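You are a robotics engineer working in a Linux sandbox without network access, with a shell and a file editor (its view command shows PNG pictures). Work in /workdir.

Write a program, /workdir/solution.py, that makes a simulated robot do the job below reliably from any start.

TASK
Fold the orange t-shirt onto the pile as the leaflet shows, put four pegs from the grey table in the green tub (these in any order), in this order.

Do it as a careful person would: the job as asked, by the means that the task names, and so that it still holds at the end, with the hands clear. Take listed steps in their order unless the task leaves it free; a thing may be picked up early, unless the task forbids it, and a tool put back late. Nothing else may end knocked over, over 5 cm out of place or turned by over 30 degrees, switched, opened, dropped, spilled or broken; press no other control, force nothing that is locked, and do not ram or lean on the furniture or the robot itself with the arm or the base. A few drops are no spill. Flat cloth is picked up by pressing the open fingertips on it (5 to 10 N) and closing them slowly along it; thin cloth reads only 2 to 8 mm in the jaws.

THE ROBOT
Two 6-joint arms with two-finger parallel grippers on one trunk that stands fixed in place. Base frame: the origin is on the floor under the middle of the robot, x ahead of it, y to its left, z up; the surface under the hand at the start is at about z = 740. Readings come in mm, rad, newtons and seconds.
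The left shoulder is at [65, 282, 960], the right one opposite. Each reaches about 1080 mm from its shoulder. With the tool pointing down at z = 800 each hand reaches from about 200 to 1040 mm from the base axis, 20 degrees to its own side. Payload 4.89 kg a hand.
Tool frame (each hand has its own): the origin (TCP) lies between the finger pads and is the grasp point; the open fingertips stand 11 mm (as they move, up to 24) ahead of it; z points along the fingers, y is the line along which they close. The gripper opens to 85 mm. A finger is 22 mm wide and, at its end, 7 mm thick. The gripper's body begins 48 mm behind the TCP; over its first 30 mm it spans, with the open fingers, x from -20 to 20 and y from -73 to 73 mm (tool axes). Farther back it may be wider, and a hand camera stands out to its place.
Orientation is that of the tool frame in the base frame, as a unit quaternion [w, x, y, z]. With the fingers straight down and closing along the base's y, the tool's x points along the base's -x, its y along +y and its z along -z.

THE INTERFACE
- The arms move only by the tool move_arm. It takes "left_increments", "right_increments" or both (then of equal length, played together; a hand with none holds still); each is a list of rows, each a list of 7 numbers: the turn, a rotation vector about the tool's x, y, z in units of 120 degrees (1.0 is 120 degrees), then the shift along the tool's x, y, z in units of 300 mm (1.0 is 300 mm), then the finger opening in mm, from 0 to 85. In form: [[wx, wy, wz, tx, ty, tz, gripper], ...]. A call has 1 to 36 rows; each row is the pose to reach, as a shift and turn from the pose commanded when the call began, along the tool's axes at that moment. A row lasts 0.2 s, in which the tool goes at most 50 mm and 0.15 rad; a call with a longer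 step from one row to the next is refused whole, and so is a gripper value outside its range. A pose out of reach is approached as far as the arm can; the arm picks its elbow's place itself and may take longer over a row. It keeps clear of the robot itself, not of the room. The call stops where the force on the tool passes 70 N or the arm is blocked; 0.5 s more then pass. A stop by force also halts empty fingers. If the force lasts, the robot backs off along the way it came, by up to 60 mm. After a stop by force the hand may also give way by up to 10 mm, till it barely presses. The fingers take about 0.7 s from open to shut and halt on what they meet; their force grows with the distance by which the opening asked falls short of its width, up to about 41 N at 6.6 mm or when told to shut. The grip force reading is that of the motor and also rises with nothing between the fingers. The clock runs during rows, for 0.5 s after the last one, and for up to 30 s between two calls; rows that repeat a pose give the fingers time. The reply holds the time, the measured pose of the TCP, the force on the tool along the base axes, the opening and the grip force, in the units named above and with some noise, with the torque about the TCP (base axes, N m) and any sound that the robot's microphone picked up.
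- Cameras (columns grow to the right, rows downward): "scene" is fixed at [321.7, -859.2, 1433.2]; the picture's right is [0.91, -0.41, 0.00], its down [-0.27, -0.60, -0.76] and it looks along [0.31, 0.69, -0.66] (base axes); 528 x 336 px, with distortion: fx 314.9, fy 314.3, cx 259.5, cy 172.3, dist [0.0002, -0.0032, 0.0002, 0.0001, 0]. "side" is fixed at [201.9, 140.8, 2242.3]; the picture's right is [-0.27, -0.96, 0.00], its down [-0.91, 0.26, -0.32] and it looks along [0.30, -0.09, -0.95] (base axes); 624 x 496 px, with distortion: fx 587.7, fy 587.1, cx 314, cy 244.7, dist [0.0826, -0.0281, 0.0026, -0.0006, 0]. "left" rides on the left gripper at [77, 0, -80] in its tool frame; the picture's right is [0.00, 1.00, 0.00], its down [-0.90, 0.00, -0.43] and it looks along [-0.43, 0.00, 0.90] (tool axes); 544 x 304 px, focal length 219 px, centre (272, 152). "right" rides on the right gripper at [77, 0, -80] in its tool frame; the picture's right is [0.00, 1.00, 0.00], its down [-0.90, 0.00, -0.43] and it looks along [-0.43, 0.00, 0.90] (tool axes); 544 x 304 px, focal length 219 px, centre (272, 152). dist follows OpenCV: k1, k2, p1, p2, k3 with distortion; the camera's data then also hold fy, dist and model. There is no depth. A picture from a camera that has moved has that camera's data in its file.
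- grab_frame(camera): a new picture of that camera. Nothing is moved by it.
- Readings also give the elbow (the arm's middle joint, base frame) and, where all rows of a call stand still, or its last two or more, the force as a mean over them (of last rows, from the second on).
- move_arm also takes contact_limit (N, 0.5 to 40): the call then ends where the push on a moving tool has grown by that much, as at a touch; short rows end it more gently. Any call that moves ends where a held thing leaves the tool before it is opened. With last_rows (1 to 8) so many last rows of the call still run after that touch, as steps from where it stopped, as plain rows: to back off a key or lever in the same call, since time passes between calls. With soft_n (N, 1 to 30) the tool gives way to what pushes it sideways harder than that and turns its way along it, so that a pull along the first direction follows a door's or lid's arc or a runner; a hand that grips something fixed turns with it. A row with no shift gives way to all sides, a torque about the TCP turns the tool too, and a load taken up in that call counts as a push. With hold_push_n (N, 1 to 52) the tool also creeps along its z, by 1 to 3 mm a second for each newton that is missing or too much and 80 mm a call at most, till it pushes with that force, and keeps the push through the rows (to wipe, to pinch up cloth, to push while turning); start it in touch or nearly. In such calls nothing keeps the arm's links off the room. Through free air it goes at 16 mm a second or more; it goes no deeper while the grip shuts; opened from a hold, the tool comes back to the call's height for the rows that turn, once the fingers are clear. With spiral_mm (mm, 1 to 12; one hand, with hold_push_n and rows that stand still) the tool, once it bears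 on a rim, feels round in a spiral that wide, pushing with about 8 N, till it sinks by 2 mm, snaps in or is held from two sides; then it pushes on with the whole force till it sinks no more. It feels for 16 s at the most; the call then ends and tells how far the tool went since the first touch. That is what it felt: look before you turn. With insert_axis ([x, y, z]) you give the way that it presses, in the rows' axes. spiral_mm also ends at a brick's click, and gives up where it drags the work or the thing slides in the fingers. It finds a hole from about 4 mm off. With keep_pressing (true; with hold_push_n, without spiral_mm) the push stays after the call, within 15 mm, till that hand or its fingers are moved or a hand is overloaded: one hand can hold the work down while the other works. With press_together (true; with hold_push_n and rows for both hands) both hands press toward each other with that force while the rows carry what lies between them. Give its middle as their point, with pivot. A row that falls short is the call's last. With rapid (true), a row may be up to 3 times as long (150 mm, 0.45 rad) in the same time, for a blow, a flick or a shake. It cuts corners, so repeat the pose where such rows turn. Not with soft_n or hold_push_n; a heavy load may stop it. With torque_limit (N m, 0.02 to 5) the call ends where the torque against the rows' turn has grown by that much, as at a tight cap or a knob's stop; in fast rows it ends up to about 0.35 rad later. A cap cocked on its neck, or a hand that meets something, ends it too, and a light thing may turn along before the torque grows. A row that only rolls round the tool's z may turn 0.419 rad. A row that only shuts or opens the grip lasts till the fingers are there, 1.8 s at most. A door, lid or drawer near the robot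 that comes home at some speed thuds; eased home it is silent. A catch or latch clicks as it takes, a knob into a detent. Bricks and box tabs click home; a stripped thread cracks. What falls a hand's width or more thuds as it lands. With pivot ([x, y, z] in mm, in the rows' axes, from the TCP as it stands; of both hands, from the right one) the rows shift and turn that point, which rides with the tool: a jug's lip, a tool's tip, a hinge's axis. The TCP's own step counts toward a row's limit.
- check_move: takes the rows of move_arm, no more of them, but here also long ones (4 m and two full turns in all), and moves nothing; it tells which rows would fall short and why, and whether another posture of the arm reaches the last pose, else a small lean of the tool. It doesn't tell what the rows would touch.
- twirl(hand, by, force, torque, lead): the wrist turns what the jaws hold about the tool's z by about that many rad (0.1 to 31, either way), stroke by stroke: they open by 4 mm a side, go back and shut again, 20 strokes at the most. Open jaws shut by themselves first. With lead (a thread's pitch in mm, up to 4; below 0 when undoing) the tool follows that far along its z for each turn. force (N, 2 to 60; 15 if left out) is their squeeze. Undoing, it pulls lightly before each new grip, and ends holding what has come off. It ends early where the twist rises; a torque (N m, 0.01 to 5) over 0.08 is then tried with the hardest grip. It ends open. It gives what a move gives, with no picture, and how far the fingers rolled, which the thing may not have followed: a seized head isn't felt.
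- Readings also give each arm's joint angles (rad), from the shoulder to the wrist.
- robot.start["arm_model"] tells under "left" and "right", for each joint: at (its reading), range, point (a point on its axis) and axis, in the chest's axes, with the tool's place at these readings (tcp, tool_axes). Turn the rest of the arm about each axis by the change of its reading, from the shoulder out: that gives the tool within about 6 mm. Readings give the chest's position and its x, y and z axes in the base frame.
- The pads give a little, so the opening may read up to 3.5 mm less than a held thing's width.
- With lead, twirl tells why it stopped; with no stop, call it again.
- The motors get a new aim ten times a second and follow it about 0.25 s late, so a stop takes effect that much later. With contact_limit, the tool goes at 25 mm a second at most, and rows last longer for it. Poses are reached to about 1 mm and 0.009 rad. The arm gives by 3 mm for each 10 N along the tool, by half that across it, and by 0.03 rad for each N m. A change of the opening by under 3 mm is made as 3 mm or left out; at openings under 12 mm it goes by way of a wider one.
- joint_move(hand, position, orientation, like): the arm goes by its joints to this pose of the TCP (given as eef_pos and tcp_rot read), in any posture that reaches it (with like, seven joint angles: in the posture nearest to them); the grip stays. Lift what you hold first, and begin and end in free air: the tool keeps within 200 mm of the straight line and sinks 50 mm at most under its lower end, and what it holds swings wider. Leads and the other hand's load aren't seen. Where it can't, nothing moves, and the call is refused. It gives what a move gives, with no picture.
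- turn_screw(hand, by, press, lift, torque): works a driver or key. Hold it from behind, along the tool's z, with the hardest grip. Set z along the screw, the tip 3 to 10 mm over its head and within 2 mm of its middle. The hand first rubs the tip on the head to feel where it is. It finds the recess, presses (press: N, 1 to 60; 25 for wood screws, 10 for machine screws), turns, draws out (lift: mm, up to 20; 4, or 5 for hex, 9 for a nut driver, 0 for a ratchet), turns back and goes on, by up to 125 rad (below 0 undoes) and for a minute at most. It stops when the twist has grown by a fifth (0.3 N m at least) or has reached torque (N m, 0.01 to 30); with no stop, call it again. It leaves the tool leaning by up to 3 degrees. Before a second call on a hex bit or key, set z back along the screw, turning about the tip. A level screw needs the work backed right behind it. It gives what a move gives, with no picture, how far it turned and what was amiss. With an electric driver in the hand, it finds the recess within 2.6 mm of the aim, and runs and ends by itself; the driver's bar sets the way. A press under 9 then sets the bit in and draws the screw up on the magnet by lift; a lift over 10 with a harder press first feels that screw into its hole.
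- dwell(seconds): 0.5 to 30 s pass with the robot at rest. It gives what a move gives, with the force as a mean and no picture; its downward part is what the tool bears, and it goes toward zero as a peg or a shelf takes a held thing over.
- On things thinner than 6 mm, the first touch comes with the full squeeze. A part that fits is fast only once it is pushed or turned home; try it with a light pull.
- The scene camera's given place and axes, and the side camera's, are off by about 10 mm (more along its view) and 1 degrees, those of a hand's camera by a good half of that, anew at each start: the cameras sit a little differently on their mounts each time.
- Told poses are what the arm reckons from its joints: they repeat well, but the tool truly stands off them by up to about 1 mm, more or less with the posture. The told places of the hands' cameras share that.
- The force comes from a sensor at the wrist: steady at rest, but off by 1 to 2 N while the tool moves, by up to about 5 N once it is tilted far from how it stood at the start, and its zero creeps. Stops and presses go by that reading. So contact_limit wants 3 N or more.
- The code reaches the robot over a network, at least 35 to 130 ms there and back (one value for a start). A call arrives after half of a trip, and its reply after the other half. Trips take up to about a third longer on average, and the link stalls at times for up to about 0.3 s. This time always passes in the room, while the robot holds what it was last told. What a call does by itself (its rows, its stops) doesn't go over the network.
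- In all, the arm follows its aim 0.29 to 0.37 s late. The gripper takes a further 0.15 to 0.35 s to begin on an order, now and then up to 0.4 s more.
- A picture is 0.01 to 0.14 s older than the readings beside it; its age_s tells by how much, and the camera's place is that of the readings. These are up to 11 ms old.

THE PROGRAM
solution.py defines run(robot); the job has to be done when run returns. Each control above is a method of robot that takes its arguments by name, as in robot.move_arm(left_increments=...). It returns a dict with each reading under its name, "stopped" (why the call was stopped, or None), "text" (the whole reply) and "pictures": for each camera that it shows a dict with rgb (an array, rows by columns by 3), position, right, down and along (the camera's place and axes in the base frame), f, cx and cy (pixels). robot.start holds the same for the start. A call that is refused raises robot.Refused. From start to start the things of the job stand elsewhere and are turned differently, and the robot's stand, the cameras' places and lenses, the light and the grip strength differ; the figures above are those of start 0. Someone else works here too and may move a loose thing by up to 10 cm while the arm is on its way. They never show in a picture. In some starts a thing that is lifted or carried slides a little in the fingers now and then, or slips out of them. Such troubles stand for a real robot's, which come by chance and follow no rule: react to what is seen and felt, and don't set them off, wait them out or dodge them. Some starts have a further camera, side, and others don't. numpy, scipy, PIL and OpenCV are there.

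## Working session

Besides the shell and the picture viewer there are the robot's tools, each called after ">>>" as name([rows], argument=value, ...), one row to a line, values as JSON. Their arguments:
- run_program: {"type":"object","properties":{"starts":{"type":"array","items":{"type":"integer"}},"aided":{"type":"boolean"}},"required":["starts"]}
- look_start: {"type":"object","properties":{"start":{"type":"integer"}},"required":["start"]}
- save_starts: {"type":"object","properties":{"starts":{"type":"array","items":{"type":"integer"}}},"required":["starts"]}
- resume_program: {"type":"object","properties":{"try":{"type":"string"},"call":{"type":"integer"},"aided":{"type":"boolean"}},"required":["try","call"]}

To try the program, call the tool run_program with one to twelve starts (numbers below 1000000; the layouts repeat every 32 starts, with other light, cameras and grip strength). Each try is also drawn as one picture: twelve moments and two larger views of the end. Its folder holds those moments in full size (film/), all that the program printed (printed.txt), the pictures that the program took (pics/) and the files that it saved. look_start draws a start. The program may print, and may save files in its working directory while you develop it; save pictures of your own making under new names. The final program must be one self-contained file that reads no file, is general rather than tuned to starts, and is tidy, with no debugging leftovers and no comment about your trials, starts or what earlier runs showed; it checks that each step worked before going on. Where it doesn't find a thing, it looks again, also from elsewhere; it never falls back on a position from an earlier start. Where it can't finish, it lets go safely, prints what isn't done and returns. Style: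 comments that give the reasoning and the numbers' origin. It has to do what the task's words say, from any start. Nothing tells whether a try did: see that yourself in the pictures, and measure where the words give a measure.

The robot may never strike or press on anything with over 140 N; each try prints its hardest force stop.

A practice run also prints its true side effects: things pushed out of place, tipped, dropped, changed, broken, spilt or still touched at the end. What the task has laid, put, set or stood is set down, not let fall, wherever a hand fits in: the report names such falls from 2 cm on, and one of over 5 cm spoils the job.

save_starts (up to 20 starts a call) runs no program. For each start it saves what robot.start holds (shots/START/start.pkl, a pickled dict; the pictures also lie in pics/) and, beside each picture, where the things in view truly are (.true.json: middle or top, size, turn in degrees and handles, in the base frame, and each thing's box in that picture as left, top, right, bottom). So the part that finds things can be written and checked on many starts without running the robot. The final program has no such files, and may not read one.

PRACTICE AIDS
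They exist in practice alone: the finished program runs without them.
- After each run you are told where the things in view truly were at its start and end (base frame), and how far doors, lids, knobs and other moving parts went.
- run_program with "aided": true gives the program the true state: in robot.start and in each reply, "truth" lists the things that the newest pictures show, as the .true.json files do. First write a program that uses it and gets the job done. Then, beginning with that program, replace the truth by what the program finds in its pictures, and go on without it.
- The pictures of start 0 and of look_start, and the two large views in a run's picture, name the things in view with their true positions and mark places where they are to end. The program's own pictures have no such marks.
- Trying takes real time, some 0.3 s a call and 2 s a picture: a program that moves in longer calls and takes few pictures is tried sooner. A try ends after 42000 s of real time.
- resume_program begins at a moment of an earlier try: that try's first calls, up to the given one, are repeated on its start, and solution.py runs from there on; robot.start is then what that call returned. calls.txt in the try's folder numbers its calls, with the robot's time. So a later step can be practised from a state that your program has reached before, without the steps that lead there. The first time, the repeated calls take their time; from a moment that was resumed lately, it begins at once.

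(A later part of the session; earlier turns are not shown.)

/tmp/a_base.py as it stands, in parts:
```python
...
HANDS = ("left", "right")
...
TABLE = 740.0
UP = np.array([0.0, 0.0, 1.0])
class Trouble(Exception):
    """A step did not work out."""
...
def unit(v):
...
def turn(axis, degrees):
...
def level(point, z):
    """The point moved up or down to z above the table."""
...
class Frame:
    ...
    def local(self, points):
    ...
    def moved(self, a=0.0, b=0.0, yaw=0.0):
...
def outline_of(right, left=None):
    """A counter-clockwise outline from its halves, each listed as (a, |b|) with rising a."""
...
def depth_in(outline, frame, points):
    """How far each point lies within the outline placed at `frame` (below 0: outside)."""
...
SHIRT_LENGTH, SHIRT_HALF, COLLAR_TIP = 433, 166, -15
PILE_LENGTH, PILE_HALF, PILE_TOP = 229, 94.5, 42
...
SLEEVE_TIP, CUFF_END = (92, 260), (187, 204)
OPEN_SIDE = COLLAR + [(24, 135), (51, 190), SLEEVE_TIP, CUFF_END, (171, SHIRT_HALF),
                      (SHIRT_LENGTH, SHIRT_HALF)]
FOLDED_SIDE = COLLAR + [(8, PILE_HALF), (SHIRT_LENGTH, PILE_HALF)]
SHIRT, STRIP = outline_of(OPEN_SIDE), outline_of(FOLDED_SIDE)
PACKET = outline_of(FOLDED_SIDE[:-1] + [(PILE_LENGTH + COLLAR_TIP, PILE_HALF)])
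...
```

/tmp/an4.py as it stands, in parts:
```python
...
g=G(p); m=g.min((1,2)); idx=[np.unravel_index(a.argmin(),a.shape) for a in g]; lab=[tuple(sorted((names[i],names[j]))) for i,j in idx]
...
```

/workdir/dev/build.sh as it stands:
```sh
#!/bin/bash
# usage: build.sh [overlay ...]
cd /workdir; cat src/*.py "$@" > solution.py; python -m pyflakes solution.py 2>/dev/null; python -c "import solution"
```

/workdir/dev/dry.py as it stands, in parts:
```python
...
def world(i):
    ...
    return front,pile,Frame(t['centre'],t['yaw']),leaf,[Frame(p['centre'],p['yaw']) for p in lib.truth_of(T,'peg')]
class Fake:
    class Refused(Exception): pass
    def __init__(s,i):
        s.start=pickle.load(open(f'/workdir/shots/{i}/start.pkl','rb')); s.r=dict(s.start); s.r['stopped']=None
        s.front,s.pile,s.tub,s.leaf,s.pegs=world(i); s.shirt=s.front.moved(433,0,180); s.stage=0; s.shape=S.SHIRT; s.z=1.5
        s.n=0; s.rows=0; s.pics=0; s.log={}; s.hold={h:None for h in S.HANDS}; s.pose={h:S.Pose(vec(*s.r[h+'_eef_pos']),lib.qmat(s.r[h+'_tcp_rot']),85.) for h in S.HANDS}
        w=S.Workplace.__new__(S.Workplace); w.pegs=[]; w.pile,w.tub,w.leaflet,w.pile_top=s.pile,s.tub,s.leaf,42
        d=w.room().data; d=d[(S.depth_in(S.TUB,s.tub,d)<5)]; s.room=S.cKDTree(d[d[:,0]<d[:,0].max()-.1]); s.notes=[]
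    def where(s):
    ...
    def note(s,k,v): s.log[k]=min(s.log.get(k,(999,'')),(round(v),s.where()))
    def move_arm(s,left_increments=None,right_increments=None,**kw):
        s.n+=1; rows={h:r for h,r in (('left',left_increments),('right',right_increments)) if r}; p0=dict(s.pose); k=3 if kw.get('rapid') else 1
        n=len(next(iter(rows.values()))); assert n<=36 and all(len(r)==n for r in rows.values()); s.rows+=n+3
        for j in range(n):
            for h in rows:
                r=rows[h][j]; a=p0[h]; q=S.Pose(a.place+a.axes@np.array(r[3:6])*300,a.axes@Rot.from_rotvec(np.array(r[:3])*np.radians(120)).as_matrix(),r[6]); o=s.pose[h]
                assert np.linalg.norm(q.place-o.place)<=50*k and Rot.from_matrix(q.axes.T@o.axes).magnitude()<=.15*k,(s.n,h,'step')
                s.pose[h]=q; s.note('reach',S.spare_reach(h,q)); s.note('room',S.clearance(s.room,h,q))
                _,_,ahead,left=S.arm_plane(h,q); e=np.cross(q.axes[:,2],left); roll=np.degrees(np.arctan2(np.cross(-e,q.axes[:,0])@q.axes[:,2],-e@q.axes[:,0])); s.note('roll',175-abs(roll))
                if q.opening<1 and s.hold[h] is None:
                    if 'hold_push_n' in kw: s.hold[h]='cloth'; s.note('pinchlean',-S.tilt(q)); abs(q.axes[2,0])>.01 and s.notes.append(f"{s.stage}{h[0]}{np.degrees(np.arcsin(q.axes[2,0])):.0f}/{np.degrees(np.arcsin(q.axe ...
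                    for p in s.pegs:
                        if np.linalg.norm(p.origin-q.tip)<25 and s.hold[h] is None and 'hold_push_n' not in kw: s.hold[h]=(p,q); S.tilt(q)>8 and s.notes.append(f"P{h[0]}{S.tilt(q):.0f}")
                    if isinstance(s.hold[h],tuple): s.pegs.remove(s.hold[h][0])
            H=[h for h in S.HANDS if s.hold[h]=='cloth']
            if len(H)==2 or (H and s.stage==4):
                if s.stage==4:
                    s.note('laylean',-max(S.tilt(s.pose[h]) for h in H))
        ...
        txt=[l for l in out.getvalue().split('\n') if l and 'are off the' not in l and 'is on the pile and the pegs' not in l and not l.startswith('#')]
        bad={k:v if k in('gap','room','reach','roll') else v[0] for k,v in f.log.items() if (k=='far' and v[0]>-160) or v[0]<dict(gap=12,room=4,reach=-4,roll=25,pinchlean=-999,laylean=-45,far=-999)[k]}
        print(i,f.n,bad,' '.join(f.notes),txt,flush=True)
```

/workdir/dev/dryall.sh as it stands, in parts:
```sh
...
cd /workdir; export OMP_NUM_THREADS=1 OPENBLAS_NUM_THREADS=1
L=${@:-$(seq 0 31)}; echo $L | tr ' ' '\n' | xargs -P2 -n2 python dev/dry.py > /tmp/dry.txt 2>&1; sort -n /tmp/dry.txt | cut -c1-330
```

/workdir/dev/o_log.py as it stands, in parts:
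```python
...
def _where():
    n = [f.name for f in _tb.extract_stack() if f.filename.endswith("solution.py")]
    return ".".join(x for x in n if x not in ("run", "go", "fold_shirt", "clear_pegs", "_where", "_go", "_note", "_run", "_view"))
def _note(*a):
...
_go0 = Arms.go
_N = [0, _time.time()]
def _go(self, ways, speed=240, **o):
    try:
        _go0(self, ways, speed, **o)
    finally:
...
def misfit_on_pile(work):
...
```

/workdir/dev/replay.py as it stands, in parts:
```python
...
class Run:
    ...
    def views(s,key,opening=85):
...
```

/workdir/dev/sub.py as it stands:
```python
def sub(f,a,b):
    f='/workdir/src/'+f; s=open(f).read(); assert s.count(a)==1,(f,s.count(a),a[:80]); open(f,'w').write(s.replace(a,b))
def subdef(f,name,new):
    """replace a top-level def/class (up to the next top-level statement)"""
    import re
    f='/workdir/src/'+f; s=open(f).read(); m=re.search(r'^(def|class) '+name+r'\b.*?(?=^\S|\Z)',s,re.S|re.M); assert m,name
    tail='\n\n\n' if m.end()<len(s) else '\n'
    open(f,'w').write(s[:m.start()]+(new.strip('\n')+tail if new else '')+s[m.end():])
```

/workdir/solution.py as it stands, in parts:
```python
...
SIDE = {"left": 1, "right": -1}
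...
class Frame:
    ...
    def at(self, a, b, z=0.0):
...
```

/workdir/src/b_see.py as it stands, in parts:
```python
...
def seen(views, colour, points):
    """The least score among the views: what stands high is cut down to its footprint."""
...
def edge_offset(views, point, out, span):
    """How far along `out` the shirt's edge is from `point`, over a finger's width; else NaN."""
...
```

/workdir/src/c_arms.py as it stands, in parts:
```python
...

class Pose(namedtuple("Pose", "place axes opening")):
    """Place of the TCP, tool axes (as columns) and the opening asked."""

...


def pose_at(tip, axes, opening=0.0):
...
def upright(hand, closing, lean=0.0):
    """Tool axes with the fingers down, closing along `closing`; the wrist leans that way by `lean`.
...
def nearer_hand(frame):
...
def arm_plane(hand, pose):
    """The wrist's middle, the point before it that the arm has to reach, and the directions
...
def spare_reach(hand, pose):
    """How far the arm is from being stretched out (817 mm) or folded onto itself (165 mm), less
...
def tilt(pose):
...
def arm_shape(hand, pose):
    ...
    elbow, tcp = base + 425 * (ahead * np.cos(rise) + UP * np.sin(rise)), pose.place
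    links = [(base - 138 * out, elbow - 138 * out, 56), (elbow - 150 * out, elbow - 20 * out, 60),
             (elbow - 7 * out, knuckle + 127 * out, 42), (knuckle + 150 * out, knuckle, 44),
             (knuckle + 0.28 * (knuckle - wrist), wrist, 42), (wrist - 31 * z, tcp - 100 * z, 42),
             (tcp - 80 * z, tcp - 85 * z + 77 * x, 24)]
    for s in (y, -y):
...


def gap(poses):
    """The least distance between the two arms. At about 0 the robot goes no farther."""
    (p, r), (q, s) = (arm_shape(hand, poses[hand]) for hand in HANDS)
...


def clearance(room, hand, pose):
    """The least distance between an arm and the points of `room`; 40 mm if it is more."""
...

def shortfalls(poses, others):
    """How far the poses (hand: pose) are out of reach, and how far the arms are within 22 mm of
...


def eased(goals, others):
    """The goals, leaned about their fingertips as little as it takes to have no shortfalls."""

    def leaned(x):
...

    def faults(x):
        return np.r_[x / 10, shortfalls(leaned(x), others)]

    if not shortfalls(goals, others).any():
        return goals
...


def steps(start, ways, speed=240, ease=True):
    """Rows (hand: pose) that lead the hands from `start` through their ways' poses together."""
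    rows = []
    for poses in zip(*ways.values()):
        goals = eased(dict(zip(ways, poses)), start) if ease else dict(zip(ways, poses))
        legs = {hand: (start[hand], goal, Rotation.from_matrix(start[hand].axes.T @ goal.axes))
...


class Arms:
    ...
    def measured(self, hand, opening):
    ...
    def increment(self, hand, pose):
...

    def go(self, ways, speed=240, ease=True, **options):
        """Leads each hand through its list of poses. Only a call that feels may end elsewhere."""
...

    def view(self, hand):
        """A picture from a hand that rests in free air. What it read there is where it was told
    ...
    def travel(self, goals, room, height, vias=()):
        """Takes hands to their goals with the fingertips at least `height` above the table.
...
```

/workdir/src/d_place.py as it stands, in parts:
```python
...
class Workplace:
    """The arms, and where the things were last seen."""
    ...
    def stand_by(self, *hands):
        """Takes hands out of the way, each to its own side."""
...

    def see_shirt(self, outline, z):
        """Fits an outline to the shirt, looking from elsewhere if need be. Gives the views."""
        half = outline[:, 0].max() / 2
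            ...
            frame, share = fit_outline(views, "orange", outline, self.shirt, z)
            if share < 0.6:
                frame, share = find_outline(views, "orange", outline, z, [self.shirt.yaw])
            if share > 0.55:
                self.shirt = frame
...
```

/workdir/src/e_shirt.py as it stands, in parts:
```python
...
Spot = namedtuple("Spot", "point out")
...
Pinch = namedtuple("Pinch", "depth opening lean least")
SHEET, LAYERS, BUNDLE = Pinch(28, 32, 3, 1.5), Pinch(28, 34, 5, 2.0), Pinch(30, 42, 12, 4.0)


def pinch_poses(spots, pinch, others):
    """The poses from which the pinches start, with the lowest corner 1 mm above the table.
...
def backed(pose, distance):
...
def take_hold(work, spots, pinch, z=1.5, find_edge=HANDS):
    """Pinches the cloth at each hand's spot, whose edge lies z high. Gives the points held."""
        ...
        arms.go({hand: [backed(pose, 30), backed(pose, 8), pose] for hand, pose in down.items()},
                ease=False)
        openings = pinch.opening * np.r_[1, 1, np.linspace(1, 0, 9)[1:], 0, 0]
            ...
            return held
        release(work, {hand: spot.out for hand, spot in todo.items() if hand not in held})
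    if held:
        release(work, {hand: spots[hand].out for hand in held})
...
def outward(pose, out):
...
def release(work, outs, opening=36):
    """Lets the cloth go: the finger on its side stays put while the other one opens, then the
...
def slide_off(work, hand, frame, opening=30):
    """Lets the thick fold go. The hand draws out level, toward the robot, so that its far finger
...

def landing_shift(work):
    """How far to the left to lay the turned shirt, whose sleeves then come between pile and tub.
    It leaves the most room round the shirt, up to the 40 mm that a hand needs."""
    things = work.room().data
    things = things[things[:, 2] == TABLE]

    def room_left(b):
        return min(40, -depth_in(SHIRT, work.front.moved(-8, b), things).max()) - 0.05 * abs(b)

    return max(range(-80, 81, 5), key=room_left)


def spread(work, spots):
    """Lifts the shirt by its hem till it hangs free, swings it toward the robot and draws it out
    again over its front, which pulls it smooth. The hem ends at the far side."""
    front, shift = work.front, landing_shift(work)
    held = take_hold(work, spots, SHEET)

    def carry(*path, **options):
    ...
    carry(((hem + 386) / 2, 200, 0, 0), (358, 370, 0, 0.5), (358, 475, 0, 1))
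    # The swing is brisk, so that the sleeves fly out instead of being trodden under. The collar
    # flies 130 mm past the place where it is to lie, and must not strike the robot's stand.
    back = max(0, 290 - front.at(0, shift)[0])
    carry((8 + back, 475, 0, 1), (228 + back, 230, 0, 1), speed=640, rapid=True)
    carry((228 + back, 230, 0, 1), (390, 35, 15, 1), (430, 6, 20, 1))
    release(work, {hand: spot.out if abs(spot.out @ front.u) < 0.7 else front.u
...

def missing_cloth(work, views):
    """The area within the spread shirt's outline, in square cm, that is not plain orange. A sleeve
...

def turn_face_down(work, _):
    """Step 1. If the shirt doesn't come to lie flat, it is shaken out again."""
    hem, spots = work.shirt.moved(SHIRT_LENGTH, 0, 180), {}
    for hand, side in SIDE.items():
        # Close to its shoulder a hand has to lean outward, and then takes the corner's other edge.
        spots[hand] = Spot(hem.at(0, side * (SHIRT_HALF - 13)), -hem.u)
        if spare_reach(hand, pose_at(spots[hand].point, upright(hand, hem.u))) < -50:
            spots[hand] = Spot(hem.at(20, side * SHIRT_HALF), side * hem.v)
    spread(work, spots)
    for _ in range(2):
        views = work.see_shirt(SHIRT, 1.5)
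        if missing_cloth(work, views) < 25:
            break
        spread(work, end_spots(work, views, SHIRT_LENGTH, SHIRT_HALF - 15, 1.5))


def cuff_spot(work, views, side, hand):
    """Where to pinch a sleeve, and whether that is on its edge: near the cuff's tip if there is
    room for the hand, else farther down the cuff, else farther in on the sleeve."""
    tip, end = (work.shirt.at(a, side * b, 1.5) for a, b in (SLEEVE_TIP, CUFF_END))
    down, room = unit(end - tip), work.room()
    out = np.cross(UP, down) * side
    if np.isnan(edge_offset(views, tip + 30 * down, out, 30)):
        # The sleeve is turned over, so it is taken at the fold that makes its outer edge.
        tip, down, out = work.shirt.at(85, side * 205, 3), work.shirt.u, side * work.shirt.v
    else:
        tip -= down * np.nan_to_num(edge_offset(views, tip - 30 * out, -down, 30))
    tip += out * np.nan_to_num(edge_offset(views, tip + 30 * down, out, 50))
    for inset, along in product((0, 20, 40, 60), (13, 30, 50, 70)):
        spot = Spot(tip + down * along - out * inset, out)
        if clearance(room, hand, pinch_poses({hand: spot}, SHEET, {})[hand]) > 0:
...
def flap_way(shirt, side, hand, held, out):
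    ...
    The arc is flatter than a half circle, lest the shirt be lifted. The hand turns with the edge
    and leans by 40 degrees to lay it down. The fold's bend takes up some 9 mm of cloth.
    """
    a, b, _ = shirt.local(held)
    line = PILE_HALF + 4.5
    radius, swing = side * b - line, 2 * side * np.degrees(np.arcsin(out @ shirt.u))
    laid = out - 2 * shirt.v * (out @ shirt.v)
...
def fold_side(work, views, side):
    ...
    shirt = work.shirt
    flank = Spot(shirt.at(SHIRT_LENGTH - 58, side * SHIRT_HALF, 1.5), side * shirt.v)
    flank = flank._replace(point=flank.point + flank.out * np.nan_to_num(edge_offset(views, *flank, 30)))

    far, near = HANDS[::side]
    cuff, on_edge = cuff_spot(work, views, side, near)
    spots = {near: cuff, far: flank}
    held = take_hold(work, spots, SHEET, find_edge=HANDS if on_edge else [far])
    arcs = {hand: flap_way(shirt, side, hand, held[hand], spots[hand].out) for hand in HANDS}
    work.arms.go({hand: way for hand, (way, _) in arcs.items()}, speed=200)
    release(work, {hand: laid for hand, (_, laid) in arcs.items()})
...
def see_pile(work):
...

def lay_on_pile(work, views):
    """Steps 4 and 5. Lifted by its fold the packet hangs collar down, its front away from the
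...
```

View /tmp/t.png

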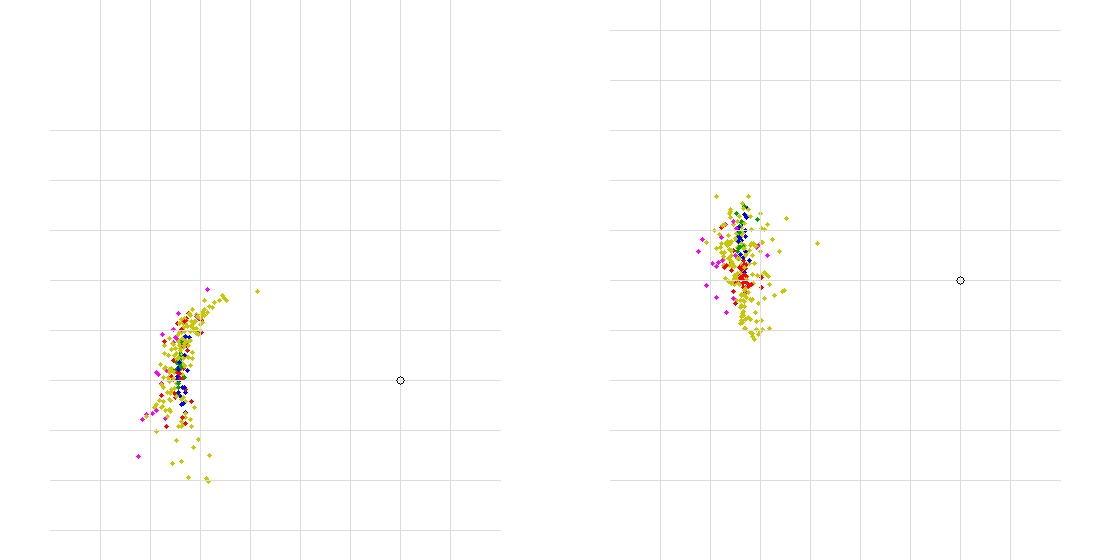

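```bash
cd /workdir; cp runs/014_start1/solution.py /tmp/old.py; python - <<'E'
import sys; sys.path.insert(0,'dev')
from sub import *
sub('c_arms.py','''    links = [(base - 138 * out, elbow - 138 * out, 56), (elbow - 150 * out, elbow - 20 * out, 60),
             (elbow - 7 * out, knuckle + 127 * out, 42), (knuckle + 150 * out, knuckle, 44),
             (knuckle + 0.28 * (knuckle - wrist), wrist, 42), (wrist - 31 * z, tcp - 100 * z, 42),
             (tcp - 80 * z, tcp - 85 * z + 77 * x, 24)]''','''    links = [(base - 158 * out - 25 * ahead, base - 158 * out + 25 * ahead, 66),
             (base - 150 * out, elbow - 150 * out, 60), (elbow - 160 * out, elbow - 20 * out, 62),
             (elbow - 7 * out, knuckle + 127 * out, 42),
             (knuckle + 150 * out, knuckle + 120 * out, 56), (knuckle + 120 * out, knuckle, 44),
             (knuckle + 0.28 * (knuckle - wrist), wrist, 42), (wrist - 31 * z, tcp - 100 * z, 42),
             (tcp - 80 * z, tcp - 85 * z + 77 * x, 24)]''')
E
dev/build.sh; python - <<'E'
import sys; sys.path[:0]=['/tmp','/workdir','/workdir/dev']
import numpy as np, solution as S, old as O, dry
exec(open('/tmp/an4.py').read().split('def parts')[0])
print(np.percentile([S.gap(q) for q,h in Q],[0,10,50,90,98,100]).round())
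for i in (1,2,6):
    front,pile,*_=dry.world(i)
    P=lambda h,a,z,b=70,o=0:O.pose_at(pile.at(a,O.SIDE[h]*b,z),O.upright(h,pile.u),o)
    G=[{h:P(h,*s) for h in S.HANDS} for s in((165,222),(60,167),(-35,97),(-60,75),(-83,54))]+[{'left':P('left',a,54,70,30),'right':P('right',-100,144,180,30)} for a in(-100,-130,-150)]
    print(i,[round(S.gap(O.eased(g,{}))) for g in G]); print('   new',[(round(S.gap(e)),round(S.tilt(e['left'])),round(S.tilt(e['right']))) for e in(S.eased({h:S.Pose(*p) for h,p in g.items()},{}) for g in G)])
E
```

```text
[-42.  -9.  -2.   9.  21.  32.]
1 [103, 58, 22, 7, 7, 6, 6, 6]
   new [(103, 30, 0), (58, 19, 0), (22, 12, 1), (22, 12, 1), (22, 15, 2), (22, 19, 1), (22, 25, 2), (21, 29, 1)]
2 [100, 58, 34, 29, 24, 7, -6, -16]
   new [(100, 25, 0), (58, 8, 0), (34, 0, 0), (29, 0, 0), (24, 0, 0), (22, 4, 1), (21, 21, 3), (21, 30, 1)]
6 [72, 32, 22, 22, 16, 6, 2, -4]
   new [(72, 15, 0), (32, 4, 0), (22, 3, 2), (22, 4, 2), (22, 6, 2), (22, 11, 1), (21, 17, 5), (21, 22, 9)]
```

```bash
cd /workdir; python - <<'E'
import sys; sys.path.insert(0,'dev')
from sub import *
# ---- arms: margin as a parameter, and going on after a stop near the other arm
subdef('c_arms.py','shortfalls','''
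def shortfalls(poses, others, apart=APART):
    """How far the poses (hand: pose) are out of reach, and how far the arms are too close to each
    other. A hand without a pose is as in `others`, if it is there."""
    both = {**others, **poses}
    margins = [spare_reach(*item) for item in poses.items()]
    return np.minimum(0, margins + [0.4 * (gap(both) - apart) if len(both) == 2 else 0])
''')
sub('c_arms.py','def eased(goals, others):','def eased(goals, others, apart=APART):')
sub('c_arms.py','shortfalls(leaned(x), others)]','shortfalls(leaned(x), others, apart)]')
sub('c_arms.py','if not shortfalls(goals, others).any():','if not shortfalls(goals, others, apart).any():')
sub('c_arms.py','def steps(start, ways, speed=240, ease=True):','def steps(start, ways, speed=240, apart=APART):')
sub('c_arms.py','''    """Rows (hand: pose) that lead the hands from `start` through their ways' poses together."""''','''    """Rows (hand: pose) that lead the hands from `start` through their ways' poses together.
    The poses are eased, unless `apart` is None."""''')
sub('c_arms.py','eased(dict(zip(ways, poses)), start) if ease else dict(zip(ways, poses))','eased(dict(zip(ways, poses)), start, apart) if apart else dict(zip(ways, poses))')
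sub('c_arms.py','class Pose(namedtuple','''# The arms are kept this far apart: the robot halts them at up to 10 mm in `arm_shape`'s terms.
APART = 22


class Pose(namedtuple''')
sub('c_arms.py','''"""The least distance between the two arms. At about 0 the robot goes no farther."""''','''"""The least distance between the two arms."""''')
s=open('src/c_arms.py').read(); a=s.index('    def go(self'); b=s.index('    def view(self')
s=s[:a]+'''    def go(self, ways, speed=240, apart=APART, **options):
        """Leads each hand through its list of poses. Only a call that feels may end elsewhere."""
        feels = "hold_push_n" in options or "contact_limit" in options
        rows = steps(self.pose, ways, speed, apart)
        for part in np.array_split(rows, -(-len(rows) // 36)):
            self.reply = self.robot.move_arm(**options, **{
                hand + "_increments": [self.increment(hand, row[hand]) for row in part]
                for hand in ways})
            self.pose.update(part[-1])
            now = {hand: self.measured(hand, self.pose[hand].opening) for hand in ways}
            off = [max(np.linalg.norm(now[h].place - row[h].place) for h in ways) for row in rows]
            short = any(np.linalg.norm(now[h].place - self.pose[h].place) > 10 for h in ways)
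            if feels or short or self.reply["stopped"]:
                self.pose.update(now)
                if "other arm" in self.reply["text"] and apart and apart < 50:
                    # The rest of the way is gone with the arms leaned farther apart.
                    rest = {hand: [row[hand] for row in rows[np.argmin(off):]] for hand in ways}
                    return self.go(rest, speed, apart + 15, **options)
                if not feels:
                    raise Trouble(f"a move ended early ({self.reply['stopped'] or 'fell short'})")

'''+s[b:]
open('src/c_arms.py','w').write(s)
s=open('src/e_shirt.py').read().replace('ease=False','apart=None'); open('src/e_shirt.py','w').write(s)
# ---- see_shirt
sub('d_place.py','def see_shirt(self, outline, z):','def see_shirt(self, outline, z, least=0.55):')
sub('d_place.py','''        """Fits an outline to the shirt, looking from elsewhere if need be. Gives the views."""''','''        """Fits an outline to the shirt, looking from elsewhere if less than the share `least` of
        its rim fits. Gives the views."""''')
sub('d_place.py','if share < 0.6:','if share <= least:')
sub('d_place.py','if share > 0.55:','if share > least:')
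# ---- misses
sub('e_shirt.py','''        release(work, {hand: spot.out for hand, spot in todo.items() if hand not in held})
''','''        arms.go({hand: [pose, backed(pose, 30)] for hand, pose in down.items() if hand not in held},
                apart=None)
''')
subdef('e_shirt.py','landing_shift','''
def landing_shift(work):
    """How far to the left to lay the turned shirt, whose sleeves then come between pile and tub.

    It leaves the most room round the shirt, up to the 40 mm that a hand needs. Also no arm may
    point outward at the near end of the swing, or its shoulder would stand in the shirt's way.
    """
    front, things = work.front, work.room().data
    things = things[things[:, 2] == TABLE]

    def merit(b):
        room = -depth_in(SHIRT, front.moved(-8, b), things).max()
        outward_most = max(side * arm_plane(hand, pose_at(
            front.at(-20, b + side * 145, 475), upright(hand, front.u)))[2][1] for hand, side in SIDE.items())
        return min(40, room) - 0.05 * abs(b) - 100 * max(0, outward_most - 0.15)

    return max(range(-100, 101, 5), key=merit)
''')
sub('e_shirt.py','''    # The swing is brisk, so that the sleeves fly out instead of being trodden under. The collar
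    # flies 130 mm past the place where it is to lie, and must not strike the robot's stand.
    back = max(0, 290 - front.at(0, shift)[0])
    carry((8 + back, 475, 0, 1), (228 + back, 230, 0, 1), speed=640, rapid=True)
    carry((228 + back, 230, 0, 1), (390''','''    # The swing is brisk, so that the sleeves fly out instead of being trodden under.
    carry((8, 475, 0, 1), (228, 230, 0, 1), speed=640, rapid=True)
    carry((228, 230, 0, 1), (390''')
subdef('e_shirt.py','missing_cloth','')
subdef('e_shirt.py','turn_face_down','''
def turn_face_down(work, _):
    """Step 1, by the hem's corners."""
    hem, spots = work.shirt.moved(SHIRT_LENGTH, 0, 180), {}
    for hand, side in SIDE.items():
        # Close to its shoulder a hand has to lean outward, and then takes the corner's other edge.
        spots[hand] = Spot(hem.at(0, side * (SHIRT_HALF - 13)), -hem.u)
        if spare_reach(hand, pose_at(spots[hand].point, upright(hand, hem.u))) < -50:
            spots[hand] = Spot(hem.at(20, side * SHIRT_HALF), side * hem.v)
    spread(work, spots)


def shake_out(work, views):
    """Spreads the turned shirt again if it doesn't lie flat; tells whether it did so.

    Flat, its outline is all plain orange. A turned-up cuff takes up to 20 square cm of that and
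    does no harm; a turned-over sleeve, a pleat or the chest print take over 50.
    """
    shirt = work.shirt
    grid = shirt.at(np.arange(0, SHIRT_LENGTH, 10)[:, None], np.arange(-260, 260, 10), 2)
    inside = depth_in(SHIRT, shirt, grid.reshape(-1, 3)) > 10
    if np.sum(inside & (seen(views, "orange", grid).ravel() < 0.5)) < 25:
        return False
    spots = {}
    for hand, side in SIDE.items():
        flank = on_edge(views, shirt.at(SHIRT_LENGTH - 70, side * SHIRT_HALF, 2), side * shirt.v, 50)
        spots[hand] = on_edge(views, flank.point + 50 * shirt.u - 18 * flank.out, shirt.u, 50)
    spread(work, spots)
    return True
''')
sub('e_shirt.py','''def pinch_poses(spots, pinch, others):''','''def on_edge(views, point, out, span=30):
    """The spot where the shirt is seen to end along `out`, near `point`; unseen, `point` itself."""
    return Spot(point + out * np.nan_to_num(edge_offset(views, point, out, span)), out)


def pinch_poses(spots, pinch, others):''')
subdef('e_shirt.py','cuff_spot','''
def sleeve_spot(work, views, side, hand):
    """Where to pinch a sleeve, and whether that is on its edge.

    Best is the cuff, near the sleeve's tip. Where the hand has no room there, or has to lean so
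    that its outer finger is in the air, it goes down the cuff, to the upper edge, or farther in.
    """
    shirt = work.shirt
    tip, end = (shirt.at(a, side * b, 1.5) for a, b in (SLEEVE_TIP, CUFF_END))
    down, room = unit(end - tip), work.room()
    out = np.cross(UP, down) * side
    if np.isnan(edge_offset(views, tip + 30 * down, out, 30)):
        # The sleeve is turned over, so it is taken at the fold that makes its outer edge.
        tip, down, out = shirt.at(85, side * 205, 3), shirt.u, side * shirt.v
    else:
        tip = on_edge(views, tip - 30 * out, -down).point + 30 * out
    tip = on_edge(views, tip + 30 * down, out, 50).point - 30 * down
    choices = [(Spot(tip + down * along, out), True) for along in (13, 30, 50, 70)]
    choices += [(Spot(tip - out * along, -down), True) for along in (14, 25)]
    choices += [(Spot(tip + down * along - out * inset, out), False)
                for inset, along in product((20, 40, 60), (13, 30, 50))]
    for spot, at_edge in choices:
        pose = pinch_poses({hand: spot}, SHEET, {})[hand]
        if clearance(room, hand, pose) > 2 and outward(pose, spot.out)[2] < 0.04:
            return spot, at_edge
    raise Trouble("a hand can't get at the sleeve")
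''')
sub('e_shirt.py','''    flank = Spot(shirt.at(SHIRT_LENGTH - 58, side * SHIRT_HALF, 1.5), side * shirt.v)
    flank = flank._replace(point=flank.point + flank.out * np.nan_to_num(edge_offset(views, *flank, 30)))

    far, near = HANDS[::side]
    cuff, on_edge = cuff_spot(work, views, side, near)
    spots = {near: cuff, far: flank}
    held = take_hold(work, spots, SHEET, find_edge=HANDS if on_edge else [far])
''','''    far, near = HANDS[::side]
    flank = on_edge(views, shirt.at(SHIRT_LENGTH - 58, side * SHIRT_HALF, 1.5), side * shirt.v)
    sleeve, at_edge = sleeve_spot(work, views, side, near)
    spots = {near: sleeve, far: flank}
    held = take_hold(work, spots, SHEET, find_edge=HANDS if at_edge else [far])
''')
sub('e_shirt.py','''    line = PILE_HALF + 4.5
''','''    line = PILE_HALF + np.interp(a, (100, 375), (2, 5))
''')
sub('e_shirt.py','''The fold's bend takes up some 9 mm of cloth.
''','''The fold's bend takes up some 10 mm of cloth, less
    what the thick shoulder end spreads later on.
''')
subdef('e_shirt.py','end_spots','''
def end_spots(work, views, a, b, z):
    """Two spots, b to either side of the middle, on the shirt's far edge, which is near `a`."""
    return {hand: on_edge(views, work.shirt.at(a, side * b, z), work.shirt.u)
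            for hand, side in SIDE.items()}
''')
subdef('e_shirt.py','lay_on_pile','''
def slide_pile(work, distance):
    """Slides the whole pile to its left by about `distance`. Two open fingertips push its lowest
    shirt, which keeps it straight; the hand leans by 25 degrees to keep off the upper ones."""
    pile, hand = work.pile, nearer_hand(work.pile)
    way = pile.v * np.sign(distance)
    axes = turn(np.cross(way, UP), 25) @ upright(hand, pile.u)

    def beside(apart, z=8):
        return pose_at(level(pile.origin - way * (PILE_HALF + 10 + apart), z), axes, 85)

    work.stand_by(*(other for other in HANDS if other != hand))
    work.travel({hand: beside(35)})
    work.arms.go({hand: [beside(-abs(distance))]}, speed=60)
    work.arms.go({hand: [beside(25 - abs(distance)), beside(50 - abs(distance), 110)]})
    work.pile = pile.moved(0, distance)


def over(hand, frame, a, b, z, lean=0):
    return pose_at(frame.at(a, b, z), upright(hand, frame.u, lean))


def out_of_reach_by(pile):
    """How far the pile has to go to its left for both hands to get past its far edge."""

    def reached(b):
        poses = {hand: over(hand, pile, TOUCH_DOWN, b + 70 * SIDE[hand], PILE_TOP + 220) for hand in HANDS}
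        return all(spare_reach(hand, pose) > -2 and tilt(pose) < 55
                   for hand, pose in eased(poses, {}).items())

    for b in sorted(range(-200, 201, 10), key=abs):
        if reached(b):
            return b
    raise Trouble("the pile is out of reach")


def lay_on_pile(work, views):
    """Steps 4 and 5. Lifted by its fold the packet hangs collar down, its front away from the
    robot. The collar is set down past the pile's far edge and drawn on, and the fold is laid
    toward the robot: that turns the packet over and leaves it taut."""
    shirt, pile, length = work.shirt, work.pile, PILE_LENGTH + COLLAR_TIP
    held = take_hold(work, end_spots(work, views, length, 70, 8), BUNDLE, 8)
    lifts, lays = {}, {}
    for hand in HANDS:
        a, b, _ = shirt.local(held[hand])
        lifts[hand] = [over(hand, shirt, along, b, z, lean) for along, z, lean in
                       ((170, 40, 12), (130, 130, 8), (60, 200, 0), (50, 280, 0))]
        # The packet's middle is to come over the pile's middle. As the left hand leans more, the
        # packet falls some 3 mm to that side.
        end = (length + COLLAR_TIP) / 2 - a + 2
        lays[hand] = [over(hand, pile, along, b - 3, PILE_TOP + z) for along, z in
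                      ((TOUCH_DOWN, 238), (TOUCH_DOWN, 180), (60, 125), (end + 48, 55), (end, 12))]
    work.arms.go(lifts, speed=200)
    work.arms.go(lays, speed=200)
    # The hand on the pile's side goes first, as the other arm lies across its way.
    for hand in sorted(HANDS, key=lambda hand: hand != nearer_hand(pile)):
        slide_off(work, hand, pile)
    work.pile_top = PILE_TOP + 35
''')
sub('e_shirt.py','''SHEET, LAYERS, BUNDLE =''','''# The hanging packet is set down this far past the pile's middle, so 40 mm past its edge.
TOUCH_DOWN = 155
SHEET, LAYERS, BUNDLE =''')
subdef('e_shirt.py','fold_shirt','''
def attempt(work, step, *shape):
    """Does a step once the shirt shows the shape that it starts from; after a miss, anew."""
    for _ in range(2):
        try:
            return step(work, work.see_shirt(*shape))
        except Miss as miss:
            print(f"Looking again, because {miss}.")
    return step(work, work.see_shirt(*shape))


def fold_shirt(work):
    attempt(work, turn_face_down, SHIRT, 1.5)
    for _ in range(2):
        if not attempt(work, shake_out, SHIRT, 1.5, 0.3):
            break
    attempt(work, partial(fold_side, side=1), SHIRT, 1.5)
    attempt(work, partial(fold_side, side=-1), outline_of(OPEN_SIDE, FOLDED_SIDE), 4, 0.45)
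    attempt(work, fold_hem, STRIP, 4)
    # It takes both hands to lay the packet without a pleat, so a far pile is fetched nearer for
    # the while. The shirt can't be dragged into place instead: the one under it would go along.
    see_pile(work)
    home = work.pile
    for _ in range(3):
        distance = out_of_reach_by(work.pile)
        if distance:
            slide_pile(work, distance + 10 * np.sign(distance))
            see_pile(work)
    attempt(work, lay_on_pile, PACKET, 10)
    misfit = misfit_on_pile(work)
    print("The shirt's edges (near, far, right, left) are off the pile's by", misfit.round(), "mm.")
    if work.pile is not home:
        slide_pile(work, work.pile.local(home.origin)[1])
        misfit_on_pile(work)
''')
s=open('dev/o_log.py').read().replace('def _go(self, ways, speed=240, **o):','def _go(self, ways, *a, **o):').replace('_go0(self, ways, speed, **o)','_go0(self, ways, *a, **o)'); open('dev/o_log.py','w').write(s)
s=open('dev/dry.py').read()
s=s.replace("s.r['stopped']=None","s.r['stopped']=None; s.r['text']=''")
s=s.replace("abs(q.axes[2,0])>.01 and s.notes.append(f\"{s.stage}{h[0]}{np.degrees(np.arcsin(q.axes[2,0])):.0f}/{np.degrees(np.arcsin(q.axes[2,1])):.0f}\")","o_=LAST[h].out; yz=np.degrees(np.arcsin(S.outward(q,o_)[2])); (abs(q.axes[2,0])>.1 or yz>-1 or (s.stage in(1,2) and abs(o_@s.shirt.u)>.7)) and s.notes.append(f\"{s.stage}{h[0]}{np.degrees(np.arcsin(q.axes[2,0])):.0f}/{yz:.0f}{'U' if s.stage in(1,2) and abs(o_@s.shirt.u)>.7 else ''}\")")
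s=s.replace("class Fake:","""LAST={}; _pp=S.pinch_poses
def pp(spots,*a): LAST.update(spots); return _pp(spots,*a)
S.pinch_poses=pp
class Fake:""")
s=s.replace("s.pose[h]=q; s.note('reach',S.spare_reach(h,q)); s.note('room',S.clearance(s.room,h,q))","""s.pose[h]=q; s.note('reach',S.spare_reach(h,q))
                if 'slide_pil' in s.where() and 'travel' not in s.where() and q.tip[2]<TABLE+20:
                    b=s.pile.local(q.tip)[1]
                    if abs(b)<104.5:
                        d=-np.sign(b)*(104.5-abs(b)); s.pile=s.pile.moved(0,d); s.slid=getattr(s,'slid',0)+d; s.most=max(getattr(s,'most',0),s.slid); s.mkroom()
                        if s.stage==5: s.shirt=s.pile.moved(99.5,0,180)
                else: s.note('room',S.clearance(s.room,h,q))""")
s=s.replace("        w=S.Workplace.__new__","        s.notes=[]; s.mkroom()\n    def mkroom(s):\n        w=S.Workplace.__new__").replace("d[:,0].max()-.1]); s.notes=[]","d[:,0].max()-.1])")
s=s.replace("' '.join(f.notes),txt","' '.join(f.notes),f'slid{f.most:.0f}/{f.slid:.0f}' if hasattr(f,'slid') else '',txt").replace("k=='far' and v[0]>-160","k=='far' and v[0]>-150")
open('dev/dry.py','w').write(s)
E
dev/build.sh; time dev/dryall.sh
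```

```text
0 112 {} shift35 Pr10  []
1 111 {'roll': (14, 'attempt.lay_on_pi.slide_off')} 0r11/-1 shift0 2r7/-4 Pr10  []
2 122 {} shift-0 Pl15  []
3 112 {} shift-0  []
4 121 {'laylean': -56} shift-0 Pl14  []
5 112 {'reach': (-5, 'attempt.fold_hem.take_hold'), 'roll': (24, 'attempt.lay_on_pi.slide_off')} shift0 2l-0/-1 2r6/-7  []
6 111 {'roll': (18, 'attempt.lay_on_pi.slide_off'), 'gap': (10, 'attempt.lay_on_pi.slide_off')} 0r6/-3 shift-20 2r6/-4 Pr15  []
7 112 {} shift15  []
8 122 {} shift-35 Pl21  []
9 113 {} shift40  []
10 111 {} shift-30 2l1/-0 Pr15  []
11 122 {'room': (3, 'attempt.lay_on_pi.slide_off'), 'roll': (17, 'attempt.lay_on_pi.slide_off'), 'laylean': -53} 0r17/-3 shift87 2r10/-4 slid131/1 []
12 137 {} shift25  ['Not all pegs are in the tub: 3 went in and 0 lie on the table.']
13 113 {} shift25 Pr15  []
14 121 {} shift0 Pl15  []
15 121 {'room': (3, 'pass_on.pick_peg')} shift65 3r-7/-4 Pl20  []
16 112 {} shift-0 3r-12/-2  []
17 113 {} shift20  []
18 112 {} shift-0 Pr42  []
19 113 {} shift5  []
20 113 {'room': (0, 'put_in_tu.pick_peg.travel.travel')} shift45  []
21 113 {} shift-20 3l-9/-3 3r-19/1  []
22 122 {} shift-20 Pl10  []
23 112 {'reach': (-5, 'attempt.fold_hem.take_hold'), 'room': (2, 'attempt.fold_side.take_hold')} shift-20 1r-1/-3U 3r-19/0  []
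24 111 {} shift10 1r-10/-3U 3r-25/-0 Pr35  []
25 112 {} shift-0  []
26 39 {} shift-35  ['The shirt is not on the pile and the pegs are not in the tub: the pile is out of reach.']
27 122 {} shift5 Pl15  []
28 113 {} shift30  []
29 113 {} shift-5 Pr14  []
30 113 {'room': (3, 'attempt.fold_side.take_hold')} shift-5 Pr15  []
31 40 {} shift0 2l7/-1  ['The shirt is not on the pile and the pegs are not in the tub: the pile is out of reach.']
real	3m45.941s
user	7m15.372s
sys	0m4.543s
```

```bash
cd /workdir; ls; wc -l src/*.py solution.py; ls dev; ls runs | tail -20
```

```text
dev
pics
runs
shots
solution.py
src
start0
   122 src/a_base.py
   210 src/b_see.py
   231 src/c_arms.py
   124 src/d_place.py
   394 src/e_shirt.py
   182 src/f_pegs.py
  1263 solution.py
  2526 total
build.sh
dry.py
dryall.sh
e1.py
e2.py
e3.py
e4.py
e5.py
e6.py
e7.py
finals.py
kin.py
lib.py
lib2.py
mont.py
o_log.py
o_probe.py
o_survey.py
o_var.py
replay.py
shape.py
stages.py
sub.py
tile.py
tops.py
truth.py
vis.py
012_start2
012_start21
012_start6
012_start8
013_start0
013_start1
013_start2
014_start0
014_start1
014_start10
014_start11
014_start16
014_start19
014_start2
014_start24
014_start26
014_start31
014_start6
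014_start8
015_start2
```

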